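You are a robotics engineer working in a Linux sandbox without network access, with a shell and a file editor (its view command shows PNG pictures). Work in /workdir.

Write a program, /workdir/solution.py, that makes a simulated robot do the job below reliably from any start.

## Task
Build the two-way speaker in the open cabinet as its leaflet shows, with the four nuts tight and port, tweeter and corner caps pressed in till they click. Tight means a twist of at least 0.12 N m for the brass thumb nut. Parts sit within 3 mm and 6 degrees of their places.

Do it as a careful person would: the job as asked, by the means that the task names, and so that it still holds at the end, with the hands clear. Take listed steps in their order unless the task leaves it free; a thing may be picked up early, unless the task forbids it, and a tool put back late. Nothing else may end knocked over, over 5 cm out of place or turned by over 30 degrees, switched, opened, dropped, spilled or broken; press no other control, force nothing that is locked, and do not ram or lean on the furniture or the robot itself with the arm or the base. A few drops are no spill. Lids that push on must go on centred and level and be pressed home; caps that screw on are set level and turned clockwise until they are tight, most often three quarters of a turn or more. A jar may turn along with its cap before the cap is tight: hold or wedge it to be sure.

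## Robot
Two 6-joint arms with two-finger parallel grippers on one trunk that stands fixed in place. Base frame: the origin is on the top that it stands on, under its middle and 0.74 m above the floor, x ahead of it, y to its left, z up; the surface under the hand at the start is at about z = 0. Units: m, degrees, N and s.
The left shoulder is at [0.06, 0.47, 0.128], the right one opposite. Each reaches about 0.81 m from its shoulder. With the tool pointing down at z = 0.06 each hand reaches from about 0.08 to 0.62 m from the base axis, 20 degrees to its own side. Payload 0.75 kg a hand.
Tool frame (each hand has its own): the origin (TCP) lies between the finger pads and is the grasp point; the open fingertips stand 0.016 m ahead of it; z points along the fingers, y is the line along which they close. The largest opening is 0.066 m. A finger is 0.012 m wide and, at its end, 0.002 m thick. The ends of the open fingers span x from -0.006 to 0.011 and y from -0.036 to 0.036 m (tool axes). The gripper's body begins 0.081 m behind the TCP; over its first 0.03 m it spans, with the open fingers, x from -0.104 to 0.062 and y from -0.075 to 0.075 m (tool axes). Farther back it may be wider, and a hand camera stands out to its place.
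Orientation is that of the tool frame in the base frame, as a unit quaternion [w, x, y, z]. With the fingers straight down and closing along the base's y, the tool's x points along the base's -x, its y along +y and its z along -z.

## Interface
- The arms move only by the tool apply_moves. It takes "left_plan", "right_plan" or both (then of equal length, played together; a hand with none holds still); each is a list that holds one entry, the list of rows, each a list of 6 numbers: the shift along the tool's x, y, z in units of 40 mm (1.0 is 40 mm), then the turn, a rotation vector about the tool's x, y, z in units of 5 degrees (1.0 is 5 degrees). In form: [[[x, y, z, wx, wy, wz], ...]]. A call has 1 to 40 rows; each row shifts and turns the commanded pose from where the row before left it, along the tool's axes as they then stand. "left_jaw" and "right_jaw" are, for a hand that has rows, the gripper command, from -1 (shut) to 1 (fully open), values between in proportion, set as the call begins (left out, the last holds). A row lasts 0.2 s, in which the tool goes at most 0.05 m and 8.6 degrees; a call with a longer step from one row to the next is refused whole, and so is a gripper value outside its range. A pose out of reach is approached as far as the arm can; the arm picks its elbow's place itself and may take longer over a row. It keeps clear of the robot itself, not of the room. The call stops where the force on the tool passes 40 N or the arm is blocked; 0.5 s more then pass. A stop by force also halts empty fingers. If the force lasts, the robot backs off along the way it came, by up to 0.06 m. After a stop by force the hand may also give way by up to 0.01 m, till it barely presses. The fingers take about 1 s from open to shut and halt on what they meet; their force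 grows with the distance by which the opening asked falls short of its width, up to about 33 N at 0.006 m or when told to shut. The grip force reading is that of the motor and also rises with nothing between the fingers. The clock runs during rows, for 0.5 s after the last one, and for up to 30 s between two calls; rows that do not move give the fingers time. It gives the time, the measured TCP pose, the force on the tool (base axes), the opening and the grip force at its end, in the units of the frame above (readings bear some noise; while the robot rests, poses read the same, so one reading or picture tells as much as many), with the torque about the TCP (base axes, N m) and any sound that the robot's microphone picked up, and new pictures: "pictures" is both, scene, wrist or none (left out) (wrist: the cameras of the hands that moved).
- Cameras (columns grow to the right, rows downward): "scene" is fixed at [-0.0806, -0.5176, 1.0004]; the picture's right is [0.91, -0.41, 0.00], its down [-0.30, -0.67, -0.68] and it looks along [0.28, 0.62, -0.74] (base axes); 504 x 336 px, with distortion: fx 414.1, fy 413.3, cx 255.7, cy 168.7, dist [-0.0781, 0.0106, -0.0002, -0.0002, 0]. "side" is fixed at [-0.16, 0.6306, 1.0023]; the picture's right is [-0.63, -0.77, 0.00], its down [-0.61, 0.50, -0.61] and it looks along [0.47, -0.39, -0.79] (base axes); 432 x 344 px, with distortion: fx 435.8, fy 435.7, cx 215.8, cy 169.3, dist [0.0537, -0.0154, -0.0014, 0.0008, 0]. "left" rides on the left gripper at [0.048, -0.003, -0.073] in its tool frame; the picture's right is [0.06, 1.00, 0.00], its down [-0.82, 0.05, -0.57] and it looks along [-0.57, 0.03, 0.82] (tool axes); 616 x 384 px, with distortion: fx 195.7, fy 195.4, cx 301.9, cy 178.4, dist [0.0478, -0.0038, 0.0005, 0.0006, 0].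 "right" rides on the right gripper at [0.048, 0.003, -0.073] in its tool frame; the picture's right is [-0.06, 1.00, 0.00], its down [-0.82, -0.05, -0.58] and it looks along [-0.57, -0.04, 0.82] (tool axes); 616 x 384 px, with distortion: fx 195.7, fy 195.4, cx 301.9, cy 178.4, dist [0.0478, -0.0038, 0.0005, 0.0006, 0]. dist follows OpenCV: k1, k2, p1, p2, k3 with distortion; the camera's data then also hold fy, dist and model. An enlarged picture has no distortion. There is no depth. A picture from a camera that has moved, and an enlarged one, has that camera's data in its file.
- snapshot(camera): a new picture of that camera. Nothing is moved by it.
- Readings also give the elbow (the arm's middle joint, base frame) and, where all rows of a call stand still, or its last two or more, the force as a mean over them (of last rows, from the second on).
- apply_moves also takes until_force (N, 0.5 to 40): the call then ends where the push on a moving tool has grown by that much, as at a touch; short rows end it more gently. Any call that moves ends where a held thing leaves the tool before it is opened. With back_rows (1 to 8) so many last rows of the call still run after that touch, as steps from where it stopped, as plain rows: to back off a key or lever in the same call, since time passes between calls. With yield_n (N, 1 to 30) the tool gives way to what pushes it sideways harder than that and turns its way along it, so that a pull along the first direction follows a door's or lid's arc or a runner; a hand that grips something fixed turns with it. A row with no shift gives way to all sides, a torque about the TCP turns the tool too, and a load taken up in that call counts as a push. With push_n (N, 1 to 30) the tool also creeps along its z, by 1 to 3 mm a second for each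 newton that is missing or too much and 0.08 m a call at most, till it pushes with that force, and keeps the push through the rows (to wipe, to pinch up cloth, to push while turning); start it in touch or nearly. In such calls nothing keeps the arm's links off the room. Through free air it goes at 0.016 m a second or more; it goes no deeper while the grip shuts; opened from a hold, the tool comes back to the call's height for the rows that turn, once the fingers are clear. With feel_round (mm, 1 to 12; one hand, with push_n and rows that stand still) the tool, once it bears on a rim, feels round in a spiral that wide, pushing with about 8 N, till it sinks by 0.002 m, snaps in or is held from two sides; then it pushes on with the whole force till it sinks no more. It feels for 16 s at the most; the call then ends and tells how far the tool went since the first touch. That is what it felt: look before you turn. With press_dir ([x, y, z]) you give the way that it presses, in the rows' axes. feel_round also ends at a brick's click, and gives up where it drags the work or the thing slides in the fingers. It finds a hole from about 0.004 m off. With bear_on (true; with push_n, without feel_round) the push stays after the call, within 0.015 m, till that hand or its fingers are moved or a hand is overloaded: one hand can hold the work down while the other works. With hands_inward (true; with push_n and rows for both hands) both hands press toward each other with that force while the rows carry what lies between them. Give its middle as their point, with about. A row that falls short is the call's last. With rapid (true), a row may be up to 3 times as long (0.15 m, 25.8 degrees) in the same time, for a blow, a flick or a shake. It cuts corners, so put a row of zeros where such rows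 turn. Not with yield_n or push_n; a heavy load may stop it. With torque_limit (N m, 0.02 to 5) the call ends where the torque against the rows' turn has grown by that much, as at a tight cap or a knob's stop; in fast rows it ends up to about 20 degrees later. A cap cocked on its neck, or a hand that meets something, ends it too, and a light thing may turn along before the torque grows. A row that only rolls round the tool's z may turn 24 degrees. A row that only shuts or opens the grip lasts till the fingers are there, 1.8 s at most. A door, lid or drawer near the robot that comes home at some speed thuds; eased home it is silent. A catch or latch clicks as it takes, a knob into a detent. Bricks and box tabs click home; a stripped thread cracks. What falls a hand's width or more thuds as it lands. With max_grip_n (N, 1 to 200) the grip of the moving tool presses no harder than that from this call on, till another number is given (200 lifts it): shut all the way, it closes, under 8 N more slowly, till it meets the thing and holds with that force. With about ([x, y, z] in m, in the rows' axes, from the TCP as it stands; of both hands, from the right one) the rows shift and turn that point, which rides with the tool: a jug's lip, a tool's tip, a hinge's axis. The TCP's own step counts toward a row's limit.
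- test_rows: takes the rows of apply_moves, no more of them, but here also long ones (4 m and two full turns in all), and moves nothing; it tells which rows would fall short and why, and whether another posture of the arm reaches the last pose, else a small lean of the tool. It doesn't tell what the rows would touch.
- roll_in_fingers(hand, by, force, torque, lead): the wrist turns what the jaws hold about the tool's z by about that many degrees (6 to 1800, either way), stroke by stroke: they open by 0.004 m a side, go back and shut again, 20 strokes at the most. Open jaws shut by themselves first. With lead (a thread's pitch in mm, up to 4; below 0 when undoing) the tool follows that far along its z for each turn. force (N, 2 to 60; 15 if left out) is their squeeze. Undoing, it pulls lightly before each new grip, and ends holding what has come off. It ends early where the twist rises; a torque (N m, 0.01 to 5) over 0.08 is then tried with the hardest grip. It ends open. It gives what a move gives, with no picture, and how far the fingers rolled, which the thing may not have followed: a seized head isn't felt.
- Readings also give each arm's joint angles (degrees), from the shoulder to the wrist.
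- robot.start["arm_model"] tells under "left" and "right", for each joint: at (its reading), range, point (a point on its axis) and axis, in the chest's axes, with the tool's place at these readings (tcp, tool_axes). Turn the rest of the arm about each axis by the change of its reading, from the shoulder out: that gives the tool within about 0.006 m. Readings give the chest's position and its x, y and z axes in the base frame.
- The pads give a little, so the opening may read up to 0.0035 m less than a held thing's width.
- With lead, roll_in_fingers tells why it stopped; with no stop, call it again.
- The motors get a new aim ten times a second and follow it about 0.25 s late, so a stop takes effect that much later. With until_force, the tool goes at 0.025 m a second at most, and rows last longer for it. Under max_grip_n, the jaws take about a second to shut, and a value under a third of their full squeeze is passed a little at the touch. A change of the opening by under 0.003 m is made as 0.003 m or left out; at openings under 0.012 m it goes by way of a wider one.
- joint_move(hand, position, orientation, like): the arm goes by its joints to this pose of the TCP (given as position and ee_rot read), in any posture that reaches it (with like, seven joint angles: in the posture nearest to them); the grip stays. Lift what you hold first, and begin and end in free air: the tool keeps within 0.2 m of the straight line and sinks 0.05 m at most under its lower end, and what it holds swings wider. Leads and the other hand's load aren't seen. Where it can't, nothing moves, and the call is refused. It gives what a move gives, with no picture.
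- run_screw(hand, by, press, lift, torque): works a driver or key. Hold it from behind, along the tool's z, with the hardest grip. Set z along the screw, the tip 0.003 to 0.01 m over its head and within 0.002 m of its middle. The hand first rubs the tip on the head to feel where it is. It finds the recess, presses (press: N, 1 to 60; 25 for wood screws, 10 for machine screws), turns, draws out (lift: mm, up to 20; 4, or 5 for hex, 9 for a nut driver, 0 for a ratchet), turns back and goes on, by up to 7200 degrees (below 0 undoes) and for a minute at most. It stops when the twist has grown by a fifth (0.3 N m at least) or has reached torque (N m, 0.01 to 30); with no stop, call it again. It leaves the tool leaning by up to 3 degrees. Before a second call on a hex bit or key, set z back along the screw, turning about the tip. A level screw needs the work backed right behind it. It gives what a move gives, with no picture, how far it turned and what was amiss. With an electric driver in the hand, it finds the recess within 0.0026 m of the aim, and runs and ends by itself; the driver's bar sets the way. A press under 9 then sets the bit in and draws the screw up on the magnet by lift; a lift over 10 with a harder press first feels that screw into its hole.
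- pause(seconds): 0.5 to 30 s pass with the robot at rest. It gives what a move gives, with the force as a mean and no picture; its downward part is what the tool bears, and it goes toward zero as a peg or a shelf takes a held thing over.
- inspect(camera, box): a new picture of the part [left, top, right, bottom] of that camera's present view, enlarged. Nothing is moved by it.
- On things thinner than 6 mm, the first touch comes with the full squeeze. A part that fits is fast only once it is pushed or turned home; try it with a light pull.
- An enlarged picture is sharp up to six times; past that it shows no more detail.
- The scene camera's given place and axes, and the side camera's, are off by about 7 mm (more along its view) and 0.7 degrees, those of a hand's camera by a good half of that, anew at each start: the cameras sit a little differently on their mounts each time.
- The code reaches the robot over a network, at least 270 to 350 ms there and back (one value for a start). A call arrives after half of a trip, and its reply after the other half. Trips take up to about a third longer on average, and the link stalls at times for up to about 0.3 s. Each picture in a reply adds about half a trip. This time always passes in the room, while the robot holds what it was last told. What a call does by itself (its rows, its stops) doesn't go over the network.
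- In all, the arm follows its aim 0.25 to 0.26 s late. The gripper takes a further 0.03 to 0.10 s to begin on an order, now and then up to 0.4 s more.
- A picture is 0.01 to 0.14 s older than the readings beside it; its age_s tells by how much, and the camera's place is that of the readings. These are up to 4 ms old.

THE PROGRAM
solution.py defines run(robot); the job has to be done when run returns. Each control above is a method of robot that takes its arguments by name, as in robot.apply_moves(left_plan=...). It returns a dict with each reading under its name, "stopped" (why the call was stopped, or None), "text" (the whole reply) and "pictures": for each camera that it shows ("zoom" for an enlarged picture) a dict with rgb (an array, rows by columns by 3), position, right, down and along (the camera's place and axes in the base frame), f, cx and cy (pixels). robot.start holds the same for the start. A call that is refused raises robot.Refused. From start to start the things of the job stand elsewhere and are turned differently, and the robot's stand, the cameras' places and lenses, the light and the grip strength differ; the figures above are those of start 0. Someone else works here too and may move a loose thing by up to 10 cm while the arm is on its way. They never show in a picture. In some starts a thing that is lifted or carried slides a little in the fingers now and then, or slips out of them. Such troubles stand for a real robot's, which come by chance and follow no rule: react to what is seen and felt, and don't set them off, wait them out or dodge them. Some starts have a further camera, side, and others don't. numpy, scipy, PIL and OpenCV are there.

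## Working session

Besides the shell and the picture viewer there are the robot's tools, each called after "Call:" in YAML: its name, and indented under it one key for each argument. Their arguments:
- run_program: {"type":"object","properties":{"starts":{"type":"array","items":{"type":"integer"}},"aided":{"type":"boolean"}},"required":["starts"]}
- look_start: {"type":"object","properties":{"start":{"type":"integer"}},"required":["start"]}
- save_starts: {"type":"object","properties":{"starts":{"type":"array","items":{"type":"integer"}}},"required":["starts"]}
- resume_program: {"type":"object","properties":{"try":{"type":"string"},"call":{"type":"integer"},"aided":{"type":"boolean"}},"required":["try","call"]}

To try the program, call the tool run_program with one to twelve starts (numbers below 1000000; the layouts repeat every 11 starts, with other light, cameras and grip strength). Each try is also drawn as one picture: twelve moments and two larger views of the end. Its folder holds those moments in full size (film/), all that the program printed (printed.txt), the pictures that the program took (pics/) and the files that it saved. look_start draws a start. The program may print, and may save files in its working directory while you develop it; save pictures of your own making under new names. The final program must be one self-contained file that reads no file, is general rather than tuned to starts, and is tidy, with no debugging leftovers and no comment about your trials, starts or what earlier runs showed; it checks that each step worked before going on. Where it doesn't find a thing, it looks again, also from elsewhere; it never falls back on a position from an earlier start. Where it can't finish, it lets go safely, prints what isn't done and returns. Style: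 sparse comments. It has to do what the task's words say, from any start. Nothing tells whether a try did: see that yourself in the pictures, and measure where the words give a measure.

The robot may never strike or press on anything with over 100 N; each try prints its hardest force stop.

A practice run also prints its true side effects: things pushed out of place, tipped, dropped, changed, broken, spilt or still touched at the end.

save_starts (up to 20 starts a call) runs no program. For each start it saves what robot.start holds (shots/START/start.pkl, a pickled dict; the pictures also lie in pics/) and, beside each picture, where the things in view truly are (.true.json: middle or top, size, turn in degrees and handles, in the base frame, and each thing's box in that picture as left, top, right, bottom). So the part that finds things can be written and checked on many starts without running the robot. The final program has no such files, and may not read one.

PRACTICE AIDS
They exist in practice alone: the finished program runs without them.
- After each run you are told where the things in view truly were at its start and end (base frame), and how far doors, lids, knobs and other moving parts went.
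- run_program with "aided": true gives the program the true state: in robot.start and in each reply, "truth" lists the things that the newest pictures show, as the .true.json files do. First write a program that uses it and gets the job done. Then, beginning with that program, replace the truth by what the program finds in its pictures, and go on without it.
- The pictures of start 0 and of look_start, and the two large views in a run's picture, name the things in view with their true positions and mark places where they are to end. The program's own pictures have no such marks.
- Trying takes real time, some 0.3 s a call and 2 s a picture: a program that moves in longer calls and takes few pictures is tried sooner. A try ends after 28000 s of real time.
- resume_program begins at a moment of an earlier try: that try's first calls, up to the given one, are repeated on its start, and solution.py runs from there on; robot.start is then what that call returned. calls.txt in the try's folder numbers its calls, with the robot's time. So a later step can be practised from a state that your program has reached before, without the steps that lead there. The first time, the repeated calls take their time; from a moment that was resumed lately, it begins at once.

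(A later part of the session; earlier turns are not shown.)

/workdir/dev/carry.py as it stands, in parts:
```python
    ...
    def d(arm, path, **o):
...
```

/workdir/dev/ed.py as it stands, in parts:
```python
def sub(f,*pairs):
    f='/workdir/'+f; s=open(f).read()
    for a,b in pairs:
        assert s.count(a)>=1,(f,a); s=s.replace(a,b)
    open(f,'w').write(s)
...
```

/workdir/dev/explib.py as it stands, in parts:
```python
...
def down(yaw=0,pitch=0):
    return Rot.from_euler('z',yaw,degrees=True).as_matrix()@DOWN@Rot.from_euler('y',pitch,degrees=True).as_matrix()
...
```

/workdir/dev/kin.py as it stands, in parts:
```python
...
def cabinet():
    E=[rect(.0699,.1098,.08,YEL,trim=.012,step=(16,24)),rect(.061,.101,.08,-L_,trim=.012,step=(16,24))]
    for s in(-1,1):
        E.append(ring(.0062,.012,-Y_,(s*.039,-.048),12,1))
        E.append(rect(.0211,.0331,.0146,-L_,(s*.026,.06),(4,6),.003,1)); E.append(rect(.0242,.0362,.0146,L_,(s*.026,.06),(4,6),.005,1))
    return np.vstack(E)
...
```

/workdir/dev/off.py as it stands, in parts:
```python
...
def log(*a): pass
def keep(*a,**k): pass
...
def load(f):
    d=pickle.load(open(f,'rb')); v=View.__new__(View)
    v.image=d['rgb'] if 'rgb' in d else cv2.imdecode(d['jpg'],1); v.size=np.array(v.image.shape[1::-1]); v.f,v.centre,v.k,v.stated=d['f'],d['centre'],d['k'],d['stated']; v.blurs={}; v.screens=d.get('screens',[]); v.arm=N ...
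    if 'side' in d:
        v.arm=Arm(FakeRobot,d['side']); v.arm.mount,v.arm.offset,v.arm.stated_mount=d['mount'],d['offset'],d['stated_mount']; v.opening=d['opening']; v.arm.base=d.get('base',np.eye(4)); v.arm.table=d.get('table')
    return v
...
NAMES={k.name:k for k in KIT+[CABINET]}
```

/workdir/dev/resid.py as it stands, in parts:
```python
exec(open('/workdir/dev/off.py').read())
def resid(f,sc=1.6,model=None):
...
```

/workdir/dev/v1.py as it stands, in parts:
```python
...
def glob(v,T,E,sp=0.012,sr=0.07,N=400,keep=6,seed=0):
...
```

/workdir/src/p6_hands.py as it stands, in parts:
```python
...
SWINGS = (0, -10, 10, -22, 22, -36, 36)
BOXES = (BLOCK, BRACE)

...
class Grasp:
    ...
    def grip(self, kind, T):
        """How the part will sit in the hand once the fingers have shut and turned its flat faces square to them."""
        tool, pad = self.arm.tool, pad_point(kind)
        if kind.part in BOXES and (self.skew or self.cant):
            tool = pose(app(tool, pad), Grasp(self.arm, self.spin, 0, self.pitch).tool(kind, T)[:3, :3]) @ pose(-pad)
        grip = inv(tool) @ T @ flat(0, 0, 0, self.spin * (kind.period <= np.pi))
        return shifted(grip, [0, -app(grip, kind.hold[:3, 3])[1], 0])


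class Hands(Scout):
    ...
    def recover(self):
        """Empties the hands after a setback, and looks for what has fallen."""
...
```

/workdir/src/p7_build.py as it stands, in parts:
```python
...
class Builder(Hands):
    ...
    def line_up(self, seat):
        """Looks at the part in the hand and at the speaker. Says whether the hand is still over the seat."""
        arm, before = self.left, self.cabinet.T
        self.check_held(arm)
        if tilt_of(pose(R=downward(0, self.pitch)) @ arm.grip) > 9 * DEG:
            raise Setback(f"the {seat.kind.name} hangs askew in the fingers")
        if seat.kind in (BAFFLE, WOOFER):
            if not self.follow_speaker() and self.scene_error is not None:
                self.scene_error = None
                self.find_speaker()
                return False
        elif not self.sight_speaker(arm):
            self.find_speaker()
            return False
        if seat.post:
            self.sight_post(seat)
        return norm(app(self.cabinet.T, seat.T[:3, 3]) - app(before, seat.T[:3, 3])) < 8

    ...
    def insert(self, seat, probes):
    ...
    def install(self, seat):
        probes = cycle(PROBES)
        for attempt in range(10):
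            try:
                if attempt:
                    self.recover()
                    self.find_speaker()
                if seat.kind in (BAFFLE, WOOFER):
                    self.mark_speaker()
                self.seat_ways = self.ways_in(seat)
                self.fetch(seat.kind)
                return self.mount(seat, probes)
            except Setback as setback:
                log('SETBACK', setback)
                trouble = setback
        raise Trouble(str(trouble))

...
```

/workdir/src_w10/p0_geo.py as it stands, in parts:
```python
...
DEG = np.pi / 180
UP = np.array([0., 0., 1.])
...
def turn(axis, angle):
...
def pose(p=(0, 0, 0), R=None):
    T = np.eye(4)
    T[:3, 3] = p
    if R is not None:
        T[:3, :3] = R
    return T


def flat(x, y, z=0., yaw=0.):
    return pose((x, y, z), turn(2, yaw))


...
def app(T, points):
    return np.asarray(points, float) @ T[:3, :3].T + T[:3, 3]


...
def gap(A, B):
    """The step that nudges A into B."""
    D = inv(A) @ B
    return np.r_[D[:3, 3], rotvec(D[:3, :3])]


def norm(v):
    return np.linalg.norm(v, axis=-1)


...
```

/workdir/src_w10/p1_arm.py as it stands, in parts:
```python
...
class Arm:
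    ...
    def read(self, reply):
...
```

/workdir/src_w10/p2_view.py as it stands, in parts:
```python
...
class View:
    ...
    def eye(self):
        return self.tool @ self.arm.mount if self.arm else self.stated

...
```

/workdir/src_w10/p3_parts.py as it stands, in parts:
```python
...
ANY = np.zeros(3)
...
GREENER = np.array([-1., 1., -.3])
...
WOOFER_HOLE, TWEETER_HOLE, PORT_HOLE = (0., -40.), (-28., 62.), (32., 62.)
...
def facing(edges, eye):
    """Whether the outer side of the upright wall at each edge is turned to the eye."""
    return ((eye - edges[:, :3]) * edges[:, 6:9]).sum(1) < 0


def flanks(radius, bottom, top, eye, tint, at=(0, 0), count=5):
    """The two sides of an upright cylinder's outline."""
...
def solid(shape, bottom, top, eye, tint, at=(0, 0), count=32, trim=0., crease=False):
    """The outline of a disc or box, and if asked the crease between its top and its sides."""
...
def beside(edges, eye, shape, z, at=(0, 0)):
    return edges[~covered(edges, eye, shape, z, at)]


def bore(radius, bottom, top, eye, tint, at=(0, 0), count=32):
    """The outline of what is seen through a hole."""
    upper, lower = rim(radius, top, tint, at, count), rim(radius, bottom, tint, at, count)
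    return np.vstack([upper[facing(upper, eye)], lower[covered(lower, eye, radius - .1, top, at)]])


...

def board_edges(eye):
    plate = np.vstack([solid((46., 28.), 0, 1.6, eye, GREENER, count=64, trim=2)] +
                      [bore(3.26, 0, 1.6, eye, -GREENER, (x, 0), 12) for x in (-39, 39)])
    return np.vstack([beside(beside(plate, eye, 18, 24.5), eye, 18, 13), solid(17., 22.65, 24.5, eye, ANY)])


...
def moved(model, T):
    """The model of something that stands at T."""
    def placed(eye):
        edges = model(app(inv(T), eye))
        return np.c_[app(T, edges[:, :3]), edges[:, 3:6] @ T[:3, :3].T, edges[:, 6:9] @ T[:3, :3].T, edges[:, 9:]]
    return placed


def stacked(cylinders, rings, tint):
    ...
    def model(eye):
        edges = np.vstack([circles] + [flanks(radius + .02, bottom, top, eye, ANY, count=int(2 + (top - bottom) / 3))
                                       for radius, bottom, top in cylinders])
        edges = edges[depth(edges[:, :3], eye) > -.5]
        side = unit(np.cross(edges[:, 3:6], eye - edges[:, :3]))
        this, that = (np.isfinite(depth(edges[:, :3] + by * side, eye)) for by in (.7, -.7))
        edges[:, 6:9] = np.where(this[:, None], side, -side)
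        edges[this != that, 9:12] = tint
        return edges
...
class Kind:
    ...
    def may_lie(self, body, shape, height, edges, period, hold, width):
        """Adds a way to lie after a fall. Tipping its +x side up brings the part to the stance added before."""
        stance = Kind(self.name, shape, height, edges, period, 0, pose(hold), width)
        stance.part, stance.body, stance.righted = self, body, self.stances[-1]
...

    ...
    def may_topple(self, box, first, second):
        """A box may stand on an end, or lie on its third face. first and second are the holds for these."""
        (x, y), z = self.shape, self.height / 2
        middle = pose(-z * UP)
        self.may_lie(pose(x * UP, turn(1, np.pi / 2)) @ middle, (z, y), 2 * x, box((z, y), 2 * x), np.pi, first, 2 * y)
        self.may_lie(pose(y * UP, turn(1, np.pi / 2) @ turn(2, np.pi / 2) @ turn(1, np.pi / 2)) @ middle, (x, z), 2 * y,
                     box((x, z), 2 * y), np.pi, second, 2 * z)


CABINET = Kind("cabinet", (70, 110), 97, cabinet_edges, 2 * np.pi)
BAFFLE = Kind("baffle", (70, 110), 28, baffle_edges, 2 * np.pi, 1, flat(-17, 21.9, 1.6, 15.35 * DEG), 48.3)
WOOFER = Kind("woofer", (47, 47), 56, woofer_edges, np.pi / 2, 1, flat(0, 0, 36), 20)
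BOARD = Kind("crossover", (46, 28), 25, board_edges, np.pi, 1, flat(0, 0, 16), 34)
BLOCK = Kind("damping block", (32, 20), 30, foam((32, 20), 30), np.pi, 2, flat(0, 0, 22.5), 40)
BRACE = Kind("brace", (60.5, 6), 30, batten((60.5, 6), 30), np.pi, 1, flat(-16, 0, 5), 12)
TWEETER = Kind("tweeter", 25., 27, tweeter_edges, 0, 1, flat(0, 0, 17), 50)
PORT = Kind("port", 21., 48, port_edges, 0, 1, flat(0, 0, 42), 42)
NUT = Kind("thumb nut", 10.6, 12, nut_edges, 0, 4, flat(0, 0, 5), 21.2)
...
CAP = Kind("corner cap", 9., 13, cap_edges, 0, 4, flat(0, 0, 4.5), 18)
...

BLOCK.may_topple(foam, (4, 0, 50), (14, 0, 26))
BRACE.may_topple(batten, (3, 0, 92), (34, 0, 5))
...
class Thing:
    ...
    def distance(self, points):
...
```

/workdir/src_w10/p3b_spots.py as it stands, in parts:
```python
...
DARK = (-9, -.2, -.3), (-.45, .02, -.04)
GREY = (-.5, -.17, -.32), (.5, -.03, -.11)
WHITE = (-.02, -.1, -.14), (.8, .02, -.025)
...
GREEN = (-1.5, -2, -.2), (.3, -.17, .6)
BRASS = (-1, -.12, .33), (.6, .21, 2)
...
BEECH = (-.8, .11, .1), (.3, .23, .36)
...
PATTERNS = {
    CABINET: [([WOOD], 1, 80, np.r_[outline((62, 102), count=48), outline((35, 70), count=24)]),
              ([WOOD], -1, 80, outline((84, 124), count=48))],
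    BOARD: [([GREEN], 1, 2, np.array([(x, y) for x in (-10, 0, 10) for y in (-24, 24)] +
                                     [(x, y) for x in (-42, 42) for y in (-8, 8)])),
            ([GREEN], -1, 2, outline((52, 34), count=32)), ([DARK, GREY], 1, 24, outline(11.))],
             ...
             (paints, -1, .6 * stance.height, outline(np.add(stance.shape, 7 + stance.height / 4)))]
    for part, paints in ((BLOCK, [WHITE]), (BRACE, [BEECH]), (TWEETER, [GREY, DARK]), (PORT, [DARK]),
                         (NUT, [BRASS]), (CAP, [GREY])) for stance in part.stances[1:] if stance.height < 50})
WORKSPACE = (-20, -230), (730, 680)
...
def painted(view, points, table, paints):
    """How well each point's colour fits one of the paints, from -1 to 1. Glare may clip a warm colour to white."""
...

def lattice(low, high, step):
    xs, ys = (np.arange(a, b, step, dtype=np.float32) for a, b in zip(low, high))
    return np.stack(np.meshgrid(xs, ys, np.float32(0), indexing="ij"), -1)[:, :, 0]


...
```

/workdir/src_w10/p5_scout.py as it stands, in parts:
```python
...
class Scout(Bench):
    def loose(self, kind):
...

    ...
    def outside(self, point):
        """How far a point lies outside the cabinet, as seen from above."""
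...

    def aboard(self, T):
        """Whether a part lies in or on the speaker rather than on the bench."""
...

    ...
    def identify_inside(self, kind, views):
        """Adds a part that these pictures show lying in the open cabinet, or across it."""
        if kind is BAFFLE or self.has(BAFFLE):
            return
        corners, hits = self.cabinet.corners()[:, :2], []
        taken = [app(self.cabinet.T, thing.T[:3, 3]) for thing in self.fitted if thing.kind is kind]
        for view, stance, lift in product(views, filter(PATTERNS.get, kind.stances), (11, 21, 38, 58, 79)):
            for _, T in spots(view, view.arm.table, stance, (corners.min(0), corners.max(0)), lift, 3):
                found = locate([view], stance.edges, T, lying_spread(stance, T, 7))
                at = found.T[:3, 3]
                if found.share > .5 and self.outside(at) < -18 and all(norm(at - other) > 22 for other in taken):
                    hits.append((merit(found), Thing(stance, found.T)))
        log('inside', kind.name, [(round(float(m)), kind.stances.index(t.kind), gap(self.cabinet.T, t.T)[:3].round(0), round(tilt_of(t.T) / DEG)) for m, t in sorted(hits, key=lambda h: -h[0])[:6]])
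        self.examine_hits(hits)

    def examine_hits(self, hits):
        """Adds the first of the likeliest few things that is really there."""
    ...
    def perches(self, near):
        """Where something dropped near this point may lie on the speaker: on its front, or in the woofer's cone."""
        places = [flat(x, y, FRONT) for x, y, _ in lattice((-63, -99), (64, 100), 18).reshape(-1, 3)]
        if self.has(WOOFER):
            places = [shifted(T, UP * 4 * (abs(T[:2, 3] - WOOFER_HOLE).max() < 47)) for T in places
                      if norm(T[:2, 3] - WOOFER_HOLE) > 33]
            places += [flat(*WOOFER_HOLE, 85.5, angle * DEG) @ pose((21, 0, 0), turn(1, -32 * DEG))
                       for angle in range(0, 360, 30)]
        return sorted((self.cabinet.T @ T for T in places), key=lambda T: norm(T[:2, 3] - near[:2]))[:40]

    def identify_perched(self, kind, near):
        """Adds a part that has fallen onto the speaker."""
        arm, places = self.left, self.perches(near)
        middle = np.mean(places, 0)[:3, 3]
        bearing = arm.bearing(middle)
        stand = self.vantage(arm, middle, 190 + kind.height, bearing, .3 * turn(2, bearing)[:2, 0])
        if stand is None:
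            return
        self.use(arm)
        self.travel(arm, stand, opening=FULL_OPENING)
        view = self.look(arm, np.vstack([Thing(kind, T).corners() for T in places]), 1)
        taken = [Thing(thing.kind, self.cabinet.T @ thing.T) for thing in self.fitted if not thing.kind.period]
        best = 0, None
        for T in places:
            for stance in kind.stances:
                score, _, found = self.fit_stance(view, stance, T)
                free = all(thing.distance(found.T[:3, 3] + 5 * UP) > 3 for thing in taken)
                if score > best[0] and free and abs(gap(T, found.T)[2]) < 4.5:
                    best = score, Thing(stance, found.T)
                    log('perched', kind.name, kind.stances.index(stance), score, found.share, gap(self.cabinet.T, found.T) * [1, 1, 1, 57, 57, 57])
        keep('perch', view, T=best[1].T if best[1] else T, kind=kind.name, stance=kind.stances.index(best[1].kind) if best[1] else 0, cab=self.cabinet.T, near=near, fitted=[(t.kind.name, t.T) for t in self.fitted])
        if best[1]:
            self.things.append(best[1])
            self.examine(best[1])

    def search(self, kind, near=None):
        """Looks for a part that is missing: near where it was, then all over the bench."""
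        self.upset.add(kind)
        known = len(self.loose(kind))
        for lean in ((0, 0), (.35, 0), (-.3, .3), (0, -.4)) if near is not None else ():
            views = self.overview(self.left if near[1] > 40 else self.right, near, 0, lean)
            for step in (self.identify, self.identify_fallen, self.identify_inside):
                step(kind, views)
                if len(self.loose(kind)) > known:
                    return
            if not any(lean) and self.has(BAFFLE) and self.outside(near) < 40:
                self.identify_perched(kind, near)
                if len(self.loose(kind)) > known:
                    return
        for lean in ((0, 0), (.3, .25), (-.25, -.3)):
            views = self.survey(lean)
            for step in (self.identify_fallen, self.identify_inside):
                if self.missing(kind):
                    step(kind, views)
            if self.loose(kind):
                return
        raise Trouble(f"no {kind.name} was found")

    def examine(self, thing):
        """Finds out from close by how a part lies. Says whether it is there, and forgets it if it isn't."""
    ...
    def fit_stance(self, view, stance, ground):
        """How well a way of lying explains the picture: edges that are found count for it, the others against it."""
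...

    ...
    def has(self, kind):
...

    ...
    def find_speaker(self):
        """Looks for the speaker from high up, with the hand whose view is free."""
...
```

View /tmp/m.png

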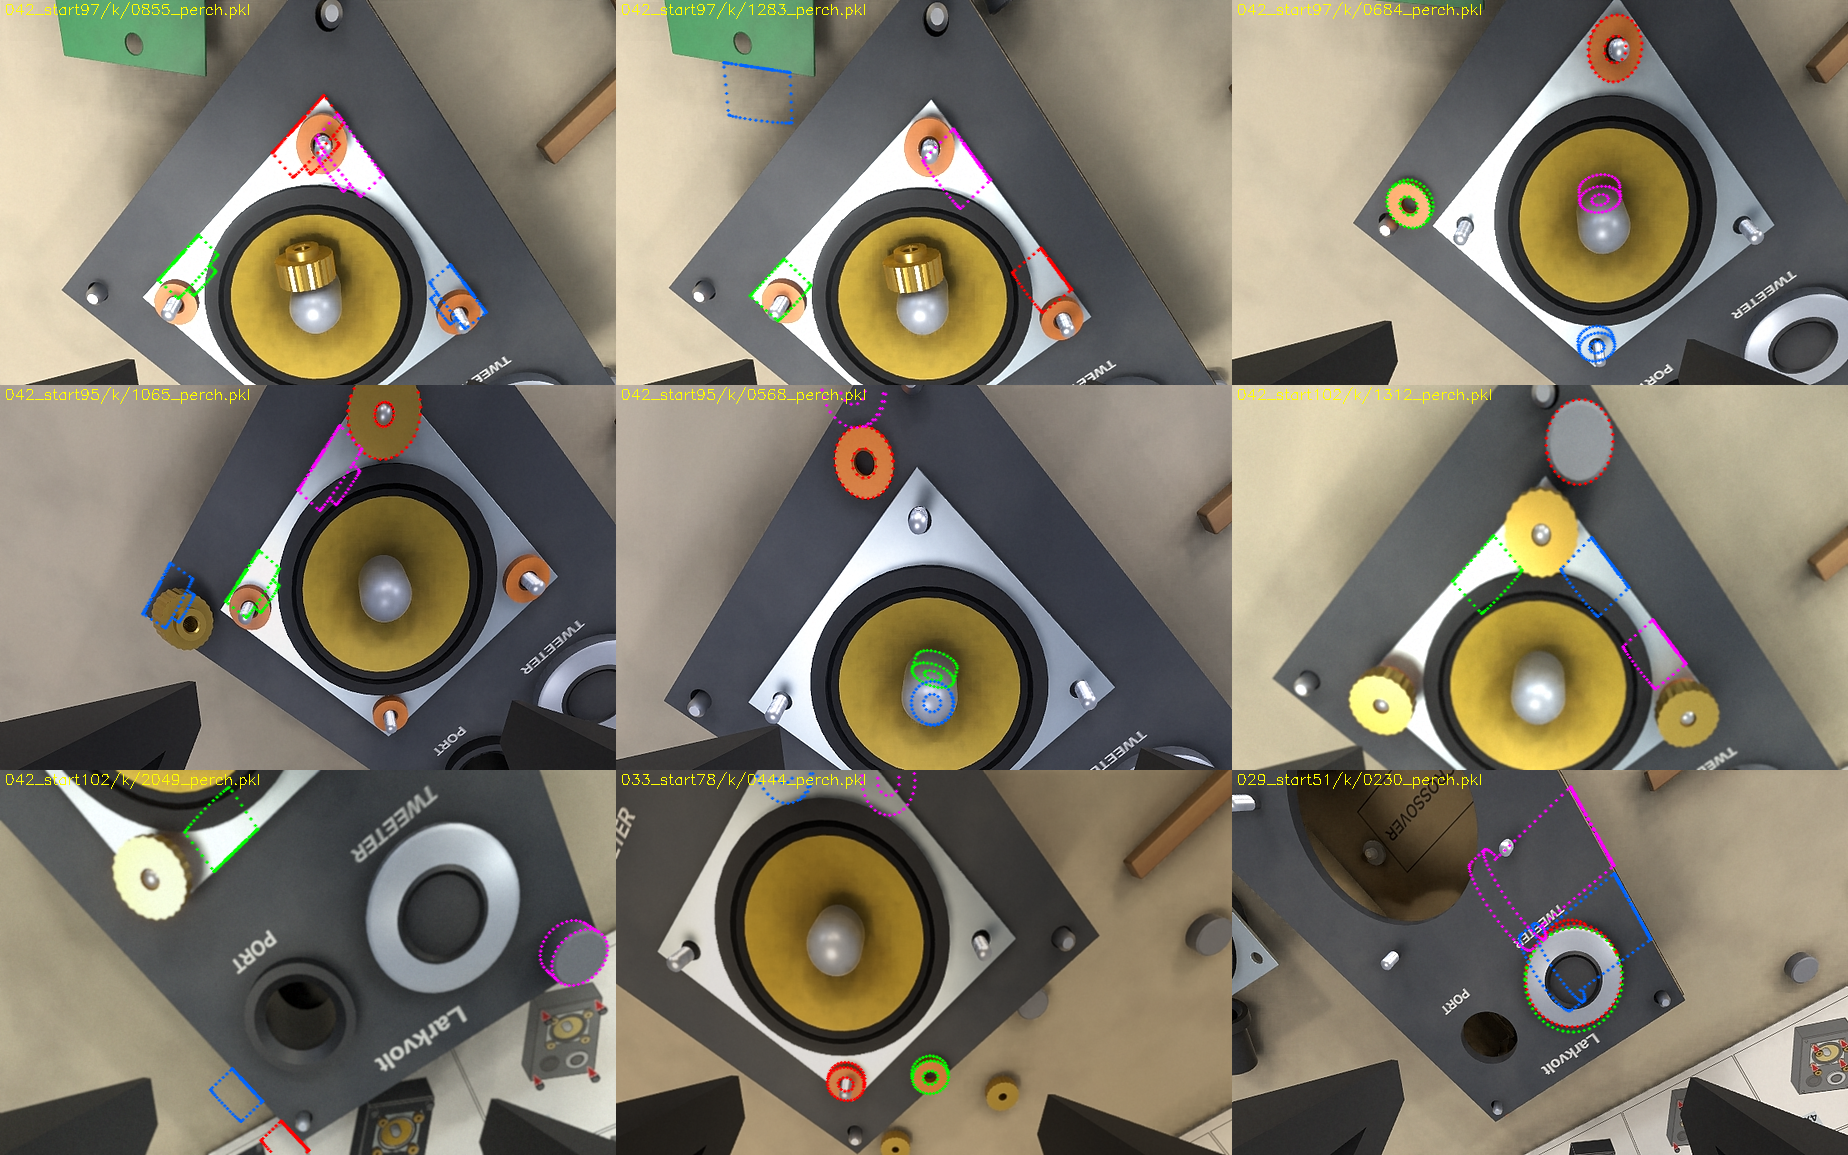

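```bash
cd /workdir && python3 - <<'E'
import sys; sys.path.insert(0,'dev')
from ed import *
sub('src/p3_parts.py',
("""def board_edges(eye):
    plate = np.vstack([solid((46., 28.), 0, 1.6, eye, GREENER, count=64, trim=2)] +
                      [bore(3.26, 0, 1.6, eye, -GREENER, (x, 0), 12) for x in (-39, 39)])
    return np.vstack([beside(beside(plate, eye, 18, 24.5), eye, 18, 13), solid(17., 22.65, 24.5, eye, ANY)])
""","""def plate_edges(eye):
    return np.vstack([solid((46., 28.), 0, 1.6, eye, GREENER, count=64, trim=2)] +
                     [bore(3.26, 0, 1.6, eye, -GREENER, (x, 0), 12) for x in (-39, 39)])


def board_edges(eye):
    return np.vstack([beside(beside(plate_edges(eye), eye, 18, 24.5), eye, 18, 13), solid(17., 22.65, 24.5, eye, ANY)])
"""),
("""        edges = np.vstack([circles] + [flanks(radius + .02, bottom, top, eye, ANY, count=int(2 + (top - bottom) / 3))
                                       for radius, bottom, top in cylinders])
""","""        arcs = circles[facing(circles, eye) | (abs(circles[:, 2] - eye[2]) > .1 * norm(eye))]
        edges = np.vstack([arcs] + [flanks(radius + .02, bottom, top, eye, ANY, count=int(2 + (top - bottom) / 3))
                                    for radius, bottom, top in cylinders])
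"""),
("""                     box((x, z), 2 * y), np.pi, second, 2 * z)
""","""                     box((x, z), 2 * y), np.pi, second, 2 * z)

    def may_flip(self, underside, hold):
        \"\"\"A board may lie face down. It is then stood on an end, leaning so that it tips onto its back.\"\"\"
        x, y = self.shape
        for body, height, period in ((pose((x, 0, 0), turn(1, 72 * DEG)) @ pose((-x, 0, 0)), 2 * x, 2 * np.pi),
                                     (pose(self.height * UP, turn(1, np.pi)), self.height, np.pi)):
            self.may_lie(body, self.shape, height, moved(underside, body), period, app(body, hold), 2 * y)
"""),
("BLOCK.may_topple(foam","BOARD.may_flip(moved(plate_edges, pose(1.6 * UP, turn(1, np.pi))), (-30, 0, 5))\nBLOCK.may_topple(foam"))
sub('src/p3b_spots.py',
("""    for part, paints in ((BLOCK, [WHITE]), (BRACE, [BEECH]), (TWEETER, [GREY, DARK]), (PORT, [DARK]),
                         (NUT, [BRASS]), (CAP, [GREY])) for stance in part.stances[1:] if stance.height < 50})""",
"""    for part, paints in ((BOARD, [GREEN]), (BLOCK, [WHITE]), (BRACE, [BEECH]), (TWEETER, [GREY, DARK]), (PORT, [DARK]),
                         (NUT, [BRASS]), (CAP, [GREY])) for stance in part.stances[1:] if stance.height < 50})"""),
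("""def lattice(low""","""def coloured(view, thing):
    \"\"\"How well the picture shows a part's own colour where it is thought to lie, from -1 to 1.\"\"\"
    paints, _, z, points = PATTERNS[thing.kind][0]
    return painted(view, app(thing.T, [(x, y, z) for x, y in points]), view.arm.table, paints).mean()


def lattice(low"""))
sub('src/p5_scout.py',
("""        \"\"\"Adds a part that these pictures show lying in the open cabinet, or across it.\"\"\"
        if kind is BAFFLE or self.has(BAFFLE):
            return
""","""        \"\"\"Adds a part that these pictures show lying in the open cabinet or across it, or the woofer in its hole.\"\"\"
        lifts = {BAFFLE: (85, 95), WOOFER: (48, 57, 66)}.get(kind, () if self.has(BAFFLE) else (11, 21, 38, 58, 79))
"""),
("filter(PATTERNS.get, kind.stances), (11, 21, 38, 58, 79)):","filter(PATTERNS.get, kind.stances), lifts):"),
("""            places += [flat(*WOOFER_HOLE, 85.5, angle * DEG) @ pose((21, 0, 0), turn(1, -32 * DEG))
                       for angle in range(0, 360, 30)]
        return sorted((self.cabinet.T @ T for T in places), key=lambda T: norm(T[:2, 3] - near[:2]))[:40]
""","""        places.sort(key=lambda T: norm(app(self.cabinet.T, T[:3, 3])[:2] - near[:2]))
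        cone = [flat(*WOOFER_HOLE, 0, angle * DEG) @ spot for angle in range(0, 360, 30)
                for spot in (pose((21, 0, 85.5), turn(1, -32 * DEG)), pose((16, 0, 80.5))) if self.has(WOOFER)]
        return [self.cabinet.T @ T for T in places[:36] + cone]
"""),
("""        best = 0, None
        for T in places:
            for stance in kind.stances:
                score, _, found = self.fit_stance(view, stance, T)
                free = all(thing.distance(found.T[:3, 3] + 5 * UP) > 3 for thing in taken)
                if score > best[0] and free and abs(gap(T, found.T)[2]) < 4.5:
                    best = score, Thing(stance, found.T)
                    log('perched', kind.name, kind.stances.index(stance), score, found.share, gap(self.cabinet.T, found.T) * [1, 1, 1, 57, 57, 57])
        keep('perch', view, T=best[1].T if best[1] else T, kind=kind.name, stance=kind.stances.index(best[1].kind) if best[1] else 0, cab=self.cabinet.T, near=near, fitted=[(t.kind.name, t.T) for t in self.fitted])
        if best[1]:
            self.things.append(best[1])
            self.examine(best[1])
""","""        hits = []
        for T, stance in product(places, kind.stances):
            score, _, found = self.fit_stance(view, stance, T)
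            thing = Thing(stance, found.T)
            free = all(other.distance(thing.T[:3, 3] + 5 * UP) > 3 for other in taken)
            if score > 0 and free and abs(gap(T, thing.T)[2]) < 4.5 and self.outside(thing.T[:3, 3]) < 0:
                hits.append((100 * found.share + 12 * coloured(view, thing), thing))
        log('perched', kind.name, [(round(float(m)), kind.stances.index(t.kind), gap(self.cabinet.T, t.T)[:3].round(0)) for m, t in sorted(hits, key=lambda h: -h[0])[:6]])
        keep('perch', view, T=T, kind=kind.name, cab=self.cabinet.T, near=near, fitted=[(t.kind.name, t.T) for t in self.fitted])
        self.examine_hits(hits)
"""),
("if not any(lean) and self.has(BAFFLE) and self.outside(near) < 40:","if not any(lean) and self.has(BAFFLE) and kind is not WOOFER and self.outside(near) < 40:"))
s=open('src/p6_hands.py').read()
s=s.replace("BOXES = (BLOCK, BRACE)","BOXES = BLOCK.stances + BRACE.stances + BOARD.stances[1:]").replace("kind.part in BOXES","kind in BOXES")
open('src/p6_hands.py','w').write(s)
sub('src/p7_build.py',
("""            else:
                self.find_speaker()
            if off is not None and""","""            elif seat.kind is not BAFFLE:
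                self.find_speaker()
            if off is not None and"""),
("""                    self.recover()
                    self.find_speaker()
                if seat.kind in (BAFFLE, WOOFER):
""","""                    self.recover()
                bare = not any(self.aboard(thing.T) for thing in self.loose(BAFFLE))
                if bare and attempt:
                    self.find_speaker()
                if bare and seat.kind in (BAFFLE, WOOFER):
"""))
E
grep -n "BOXES" src/*.py | cut -c1-120
cat > /tmp/p2.py <<'E'
exec(open('/workdir/dev/off.py').read())
cv2.setNumThreads(1)
from multiprocessing import Pool
def one(f):
    v=load(f); d=v.d; kind=NAMES[d['kind']]
    if d['T'][2,3]<50: return
    n=int(os.path.basename(f)[:4]); sp=[g for g in sorted(glob.glob(os.path.dirname(f)+'/*_perch.pkl')) if int(os.path.basename(g)[:4])<n]
    if not sp or n-int(os.path.basename(sp[-1])[:4])>2: return
    p=pickle.load(open(sp[-1],'rb'))
    B=Builder(FakeRobot); B.cabinet.T=p['cab']; B.fitted=[Thing(NAMES[n],T) for n,T in p['fitted']]
    m,st,found=max((B.fit_stance(v,st,p['T']) for st in kind.stances),key=lambda r:r[0])
    return f[14:],kind.name,kind.stances.index(st),round(m),round(found.share,2),round(coloured(v,Thing(st,found.T)),2),gap(p['cab'],found.T)[:3].round()
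fs=sorted(glob.glob('/workdir/runs/029*/k/*_examine.pkl')+glob.glob('/workdir/runs/033_start7[78]/k/*_examine.pkl')+glob.glob('/workdir/runs/040*/k/*_examine.pkl')+glob.glob('/workdir/runs/042_start95/k/*_examine.pkl')+glob.glob('/workdir/runs/042_start102/k/*_examine.pkl')+glob.glob('/workdir/runs/042_start97/k/0[68]*_examine.pkl')+glob.glob('/workdir/runs/042_start97/k/13*_examine.pkl'))
for r in Pool(2).map(one,fs,1):
    if r: print(*r)
E
export OMP_NUM_THREADS=1 OPENBLAS_NUM_THREADS=1; time python3 /tmp/p2.py
```

```text
src/p6_hands.py:9:BOXES = BLOCK.stances + BRACE.stances + BOARD.stances[1:]
src/p6_hands.py:62:        if kind in BOXES and (self.skew or self.cant):
src/p6_hands.py:113:            grasp.cost += abs(grasp.skew) / (6 if kind in BOXES else 60) / DEG
src/p6_hands.py:134:        boxy = kind in BOXES
029_start44/k/0134_examine.pkl tweeter 0 124 0.94 1.0 [24. 22. 88.]
029_start44/k/0207_examine.pkl port 0 84 0.92 0.99 [35. 23. 89.]
029_start44/k/0312_examine.pkl washer 0 56 0.95 1.0 [-45.  21.  90.]
029_start44/k/0363_examine.pkl washer 0 52 0.92 0.44 [ 20. -39.  84.]
029_start44/k/0384_examine.pkl washer 0 50 0.91 0.42 [ 20. -40.  84.]
029_start44/k/0471_examine.pkl thumb nut 0 79 0.98 1.0 [42. 23. 89.]
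029_start44/k/0555_examine.pkl corner cap 0 42 0.86 0.75 [ 8. 22. 86.]
029_start44/k/0615_examine.pkl thumb nut 0 72 0.94 0.97 [-19. -27.  87.]
029_start44/k/0720_examine.pkl corner cap 1 76 0.94 0.04 [ -2. -60.  85.]
029_start51/k/0115_examine.pkl tweeter 0 107 0.91 1.0 [-2. 23. 88.]
029_start51/k/0202_examine.pkl port 0 30 0.72 -1.0 [-35.  52.  78.]
029_start51/k/0232_examine.pkl port 0 36 0.74 -1.0 [-36.  52.  79.]
029_start51/k/0240_examine.pkl port 0 31 0.72 -1.0 [-36.  52.  79.]
029_start51/k/0397_examine.pkl washer 0 65 1.0 1.0 [ 8. 21. 90.]
029_start51/k/0472_examine.pkl washer 0 64 0.98 0.92 [-16. -52.  84.]
029_start51/k/0540_examine.pkl thumb nut 0 78 0.96 1.0 [ 7. 23. 89.]
029_start51/k/0635_examine.pkl corner cap 1 0 0.6 -1.0 [-21. -37.  86.]
029_start51/k/0707_examine.pkl thumb nut 1 -4 0.58 -1.0 [  -8. -116.   89.]
029_start51/k/0723_examine.pkl thumb nut 1 -9 0.55 -1.0 [-80. -63.  88.]
029_start51/k/0918_examine.pkl corner cap 1 -18 0.48 -1.0 [  40. -114.   90.]
029_start51/k/0971_examine.pkl corner cap 1 18 0.72 -0.94 [-79. -61.  88.]
033_start77/k/0392_examine.pkl port 0 79 0.9 0.95 [49. 66. 89.]
033_start78/k/0446_examine.pkl washer 0 62 0.98 1.0 [ -13. -104.   90.]
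042_start102/k/1314_examine.pkl corner cap 0 56 0.95 1.0 [-59. -85.  89.]
042_start102/k/2051_examine.pkl corner cap 1 15 0.71 -0.18 [ 85. 108.  94.]
042_start102/k/2064_examine.pkl corner cap 1 -18 0.47 -1.0 [-4. -0. 89.]
042_start102/k/2095_examine.pkl corner cap 1 16 0.71 0.01 [-42. -26.  93.]
042_start102/k/2113_examine.pkl corner cap 1 3 0.62 -1.0 [-73.  61.  90.]
042_start102/k/2143_examine.pkl corner cap 1 -10 0.53 -1.0 [-74.   7.  89.]
042_start102/k/2180_examine.pkl corner cap 1 22 0.75 0.02 [-37. -23.  93.]
042_start102/k/2197_examine.pkl corner cap 1 10 0.67 -0.14 [-33. -42.  94.]
042_start102/k/2220_examine.pkl corner cap 1 -2 0.59 -1.0 [-63.   5.  87.]
042_start102/k/2228_examine.pkl corner cap 1 15 0.71 0.07 [-25. -50.  92.]
042_start102/k/2251_examine.pkl corner cap 0 58 0.95 1.0 [-37. -92.  90.]
042_start95/k/0570_examine.pkl washer 0 64 1.0 1.0 [-38. -97.  90.]
042_start95/k/1067_examine.pkl thumb nut 1 4 0.62 -1.0 [ 26. -80.  95.]
042_start95/k/1102_examine.pkl thumb nut 1 7 0.64 -1.0 [ 27. -80.  94.]
042_start95/k/1121_examine.pkl thumb nut 1 2 0.61 -1.0 [ 19. -82.  94.]
042_start95/k/1157_examine.pkl thumb nut 2 118 0.94 0.28 [ 24. -95.  89.]
042_start97/k/0686_examine.pkl washer 0 60 0.97 1.0 [ 47. -97.  90.]
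042_start97/k/0857_examine.pkl thumb nut 1 8 0.64 -1.0 [ 28. -79.  89.]
042_start97/k/0870_examine.pkl thumb nut 1 16 0.69 -1.0 [ 29. -79.  88.]
042_start97/k/0878_examine.pkl thumb nut 1 7 0.64 -1.0 [ 27. -80.  92.]
042_start97/k/0889_examine.pkl thumb nut 1 11 0.66 -1.0 [ 27. -80.  92.]
042_start97/k/0897_examine.pkl thumb nut 1 9 0.65 -1.0 [ 31. -80.  93.]
042_start97/k/1314_examine.pkl corner cap 1 15 0.71 -0.13 [-41. -13.  93.]
042_start97/k/1339_examine.pkl corner cap 1 13 0.69 -0.21 [-41. -15.  95.]
042_start97/k/1362_examine.pkl corner cap 1 23 0.76 -0.12 [-41. -13.  93.]
042_start97/k/1370_examine.pkl corner cap 1 15 0.71 0.58 [-41. -25.  93.]
042_start97/k/1399_examine.pkl corner cap 1 9 0.67 -1.0 [-77.  37.  89.]
real	0m40.685s
user	1m8.531s
sys	0m1.117s
```

```bash
cd /workdir && ls && wc -l src/*.py && diff -r src src_w10 | head -400
```

```text
__pycache__
build.sh
dev
pics
runs
shots
solution.py
src
src_w10
src_w5
src_w6
src_w7
src_w8
src_w9
start0
   101 src/p0_geo.py
   195 src/p1_arm.py
   197 src/p2_view.py
   333 src/p3_parts.py
   127 src/p3b_spots.py
   247 src/p4_bench.py
   353 src/p5_scout.py
   312 src/p6_hands.py
   414 src/p7_build.py
  2279 total
diff -r src/p3_parts.py src_w10/p3_parts.py
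134,138d133
< def plate_edges(eye):
<     return np.vstack([solid((46., 28.), 0, 1.6, eye, GREENER, count=64, trim=2)] +
<                      [bore(3.26, 0, 1.6, eye, -GREENER, (x, 0), 12) for x in (-39, 39)])
< 
< 
140c135,137
<     return np.vstack([beside(beside(plate_edges(eye), eye, 18, 24.5), eye, 18, 13), solid(17., 22.65, 24.5, eye, ANY)])
---
>     plate = np.vstack([solid((46., 28.), 0, 1.6, eye, GREENER, count=64, trim=2)] +
>                       [bore(3.26, 0, 1.6, eye, -GREENER, (x, 0), 12) for x in (-39, 39)])
>     return np.vstack([beside(beside(plate, eye, 18, 24.5), eye, 18, 13), solid(17., 22.65, 24.5, eye, ANY)])
223,225c220,221
<         arcs = circles[facing(circles, eye) | (abs(circles[:, 2] - eye[2]) > .1 * norm(eye))]
<         edges = np.vstack([arcs] + [flanks(radius + .02, bottom, top, eye, ANY, count=int(2 + (top - bottom) / 3))
<                                     for radius, bottom, top in cylinders])
---
>         edges = np.vstack([circles] + [flanks(radius + .02, bottom, top, eye, ANY, count=int(2 + (top - bottom) / 3))
>                                        for radius, bottom, top in cylinders])
278,284d273
<     def may_flip(self, underside, hold):
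<         """A board may lie face down. It is then stood on an end, leaning so that it tips onto its back."""
<         x, y = self.shape
<         for body, height, period in ((pose((x, 0, 0), turn(1, 72 * DEG)) @ pose((-x, 0, 0)), 2 * x, 2 * np.pi),
<                                      (pose(self.height * UP, turn(1, np.pi)), self.height, np.pi)):
<             self.may_lie(body, self.shape, height, moved(underside, body), period, app(body, hold), 2 * y)
< 
299d287
< BOARD.may_flip(moved(plate_edges, pose(1.6 * UP, turn(1, np.pi))), (-30, 0, 5))
diff -r src/p3b_spots.py src_w10/p3b_spots.py
49c49
<     for part, paints in ((BOARD, [GREEN]), (BLOCK, [WHITE]), (BRACE, [BEECH]), (TWEETER, [GREY, DARK]), (PORT, [DARK]),
---
>     for part, paints in ((BLOCK, [WHITE]), (BRACE, [BEECH]), (TWEETER, [GREY, DARK]), (PORT, [DARK]),
69,74d68
< 
< 
< def coloured(view, thing):
<     """How well the picture shows a part's own colour where it is thought to lie, from -1 to 1."""
<     paints, _, z, points = PATTERNS[thing.kind][0]
<     return painted(view, app(thing.T, [(x, y, z) for x, y in points]), view.arm.table, paints).mean()
diff -r src/p5_scout.py src_w10/p5_scout.py
134,135c134,136
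<         """Adds a part that these pictures show lying in the open cabinet or across it, or the woofer in its hole."""
<         lifts = {BAFFLE: (85, 95), WOOFER: (48, 57, 66)}.get(kind, () if self.has(BAFFLE) else (11, 21, 38, 58, 79))
---
>         """Adds a part that these pictures show lying in the open cabinet, or across it."""
>         if kind is BAFFLE or self.has(BAFFLE):
>             return
138c139
<         for view, stance, lift in product(views, filter(PATTERNS.get, kind.stances), lifts):
---
>         for view, stance, lift in product(views, filter(PATTERNS.get, kind.stances), (11, 21, 38, 58, 79)):
163,166c164,166
<         places.sort(key=lambda T: norm(app(self.cabinet.T, T[:3, 3])[:2] - near[:2]))
<         cone = [flat(*WOOFER_HOLE, 0, angle * DEG) @ spot for angle in range(0, 360, 30)
<                 for spot in (pose((21, 0, 85.5), turn(1, -32 * DEG)), pose((16, 0, 80.5))) if self.has(WOOFER)]
<         return [self.cabinet.T @ T for T in places[:36] + cone]
---
>             places += [flat(*WOOFER_HOLE, 85.5, angle * DEG) @ pose((21, 0, 0), turn(1, -32 * DEG))
>                        for angle in range(0, 360, 30)]
>         return sorted((self.cabinet.T @ T for T in places), key=lambda T: norm(T[:2, 3] - near[:2]))[:40]
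180,189c180,191
<         hits = []
<         for T, stance in product(places, kind.stances):
<             score, _, found = self.fit_stance(view, stance, T)
<             thing = Thing(stance, found.T)
<             free = all(other.distance(thing.T[:3, 3] + 5 * UP) > 3 for other in taken)
<             if score > 0 and free and abs(gap(T, thing.T)[2]) < 4.5 and self.outside(thing.T[:3, 3]) < 0:
<                 hits.append((100 * found.share + 12 * coloured(view, thing), thing))
<         log('perched', kind.name, [(round(float(m)), kind.stances.index(t.kind), gap(self.cabinet.T, t.T)[:3].round(0)) for m, t in sorted(hits, key=lambda h: -h[0])[:6]])
<         keep('perch', view, T=T, kind=kind.name, cab=self.cabinet.T, near=near, fitted=[(t.kind.name, t.T) for t in self.fitted])
<         self.examine_hits(hits)
---
>         best = 0, None
>         for T in places:
>             for stance in kind.stances:
>                 score, _, found = self.fit_stance(view, stance, T)
>                 free = all(thing.distance(found.T[:3, 3] + 5 * UP) > 3 for thing in taken)
>                 if score > best[0] and free and abs(gap(T, found.T)[2]) < 4.5:
>                     best = score, Thing(stance, found.T)
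>                     log('perched', kind.name, kind.stances.index(stance), score, found.share, gap(self.cabinet.T, found.T) * [1, 1, 1, 57, 57, 57])
>         keep('perch', view, T=best[1].T if best[1] else T, kind=kind.name, stance=kind.stances.index(best[1].kind) if best[1] else 0, cab=self.cabinet.T, near=near, fitted=[(t.kind.name, t.T) for t in self.fitted])
>         if best[1]:
>             self.things.append(best[1])
>             self.examine(best[1])
201c203
<             if not any(lean) and self.has(BAFFLE) and kind is not WOOFER and self.outside(near) < 40:
---
>             if not any(lean) and self.has(BAFFLE) and self.outside(near) < 40:
diff -r src/p6_hands.py src_w10/p6_hands.py
9c9
< BOXES = BLOCK.stances + BRACE.stances + BOARD.stances[1:]
---
> BOXES = (BLOCK, BRACE)
62c62
<         if kind in BOXES and (self.skew or self.cant):
---
>         if kind.part in BOXES and (self.skew or self.cant):
113c113
<             grasp.cost += abs(grasp.skew) / (6 if kind in BOXES else 60) / DEG
---
>             grasp.cost += abs(grasp.skew) / (6 if kind.part in BOXES else 60) / DEG
134c134
<         boxy = kind in BOXES
---
>         boxy = kind.part in BOXES
201c201
<         model = self.appearance(plain(thing.kind.edges), arm.tool @ arm.grip)
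---
>         model = plain(thing.kind.edges)
diff -r src/p7_build.py src_w10/p7_build.py
53,54c53,54
<         for bend in (54 * DEG, 45 * DEG, 0):
<             for pitch in np.array([0] if kind is NUT else [0, -8, -16, -24, -32]) * DEG:
---
>         for bend in (34 * DEG, 25 * DEG, 0):
>             for pitch in np.array([0] if kind is NUT else [0, -8, -16, -24]) * DEG:
58c58
<                     if self.strain(arm, poses) < np.inf and arm.joints(poses[0])[2] > bend:
---
>                     if self.strain(arm, poses) < np.inf and arm.joints(poses[1])[2] > bend:
279c279
<             elif seat.kind is not BAFFLE:
---
>             else:
364,365d363
<                 bare = not any(self.aboard(thing.T) for thing in self.loose(BAFFLE))
<                 if bare and attempt:
367c365
<                 if bare and seat.kind in (BAFFLE, WOOFER):
---
>                 if seat.kind in (BAFFLE, WOOFER):
```

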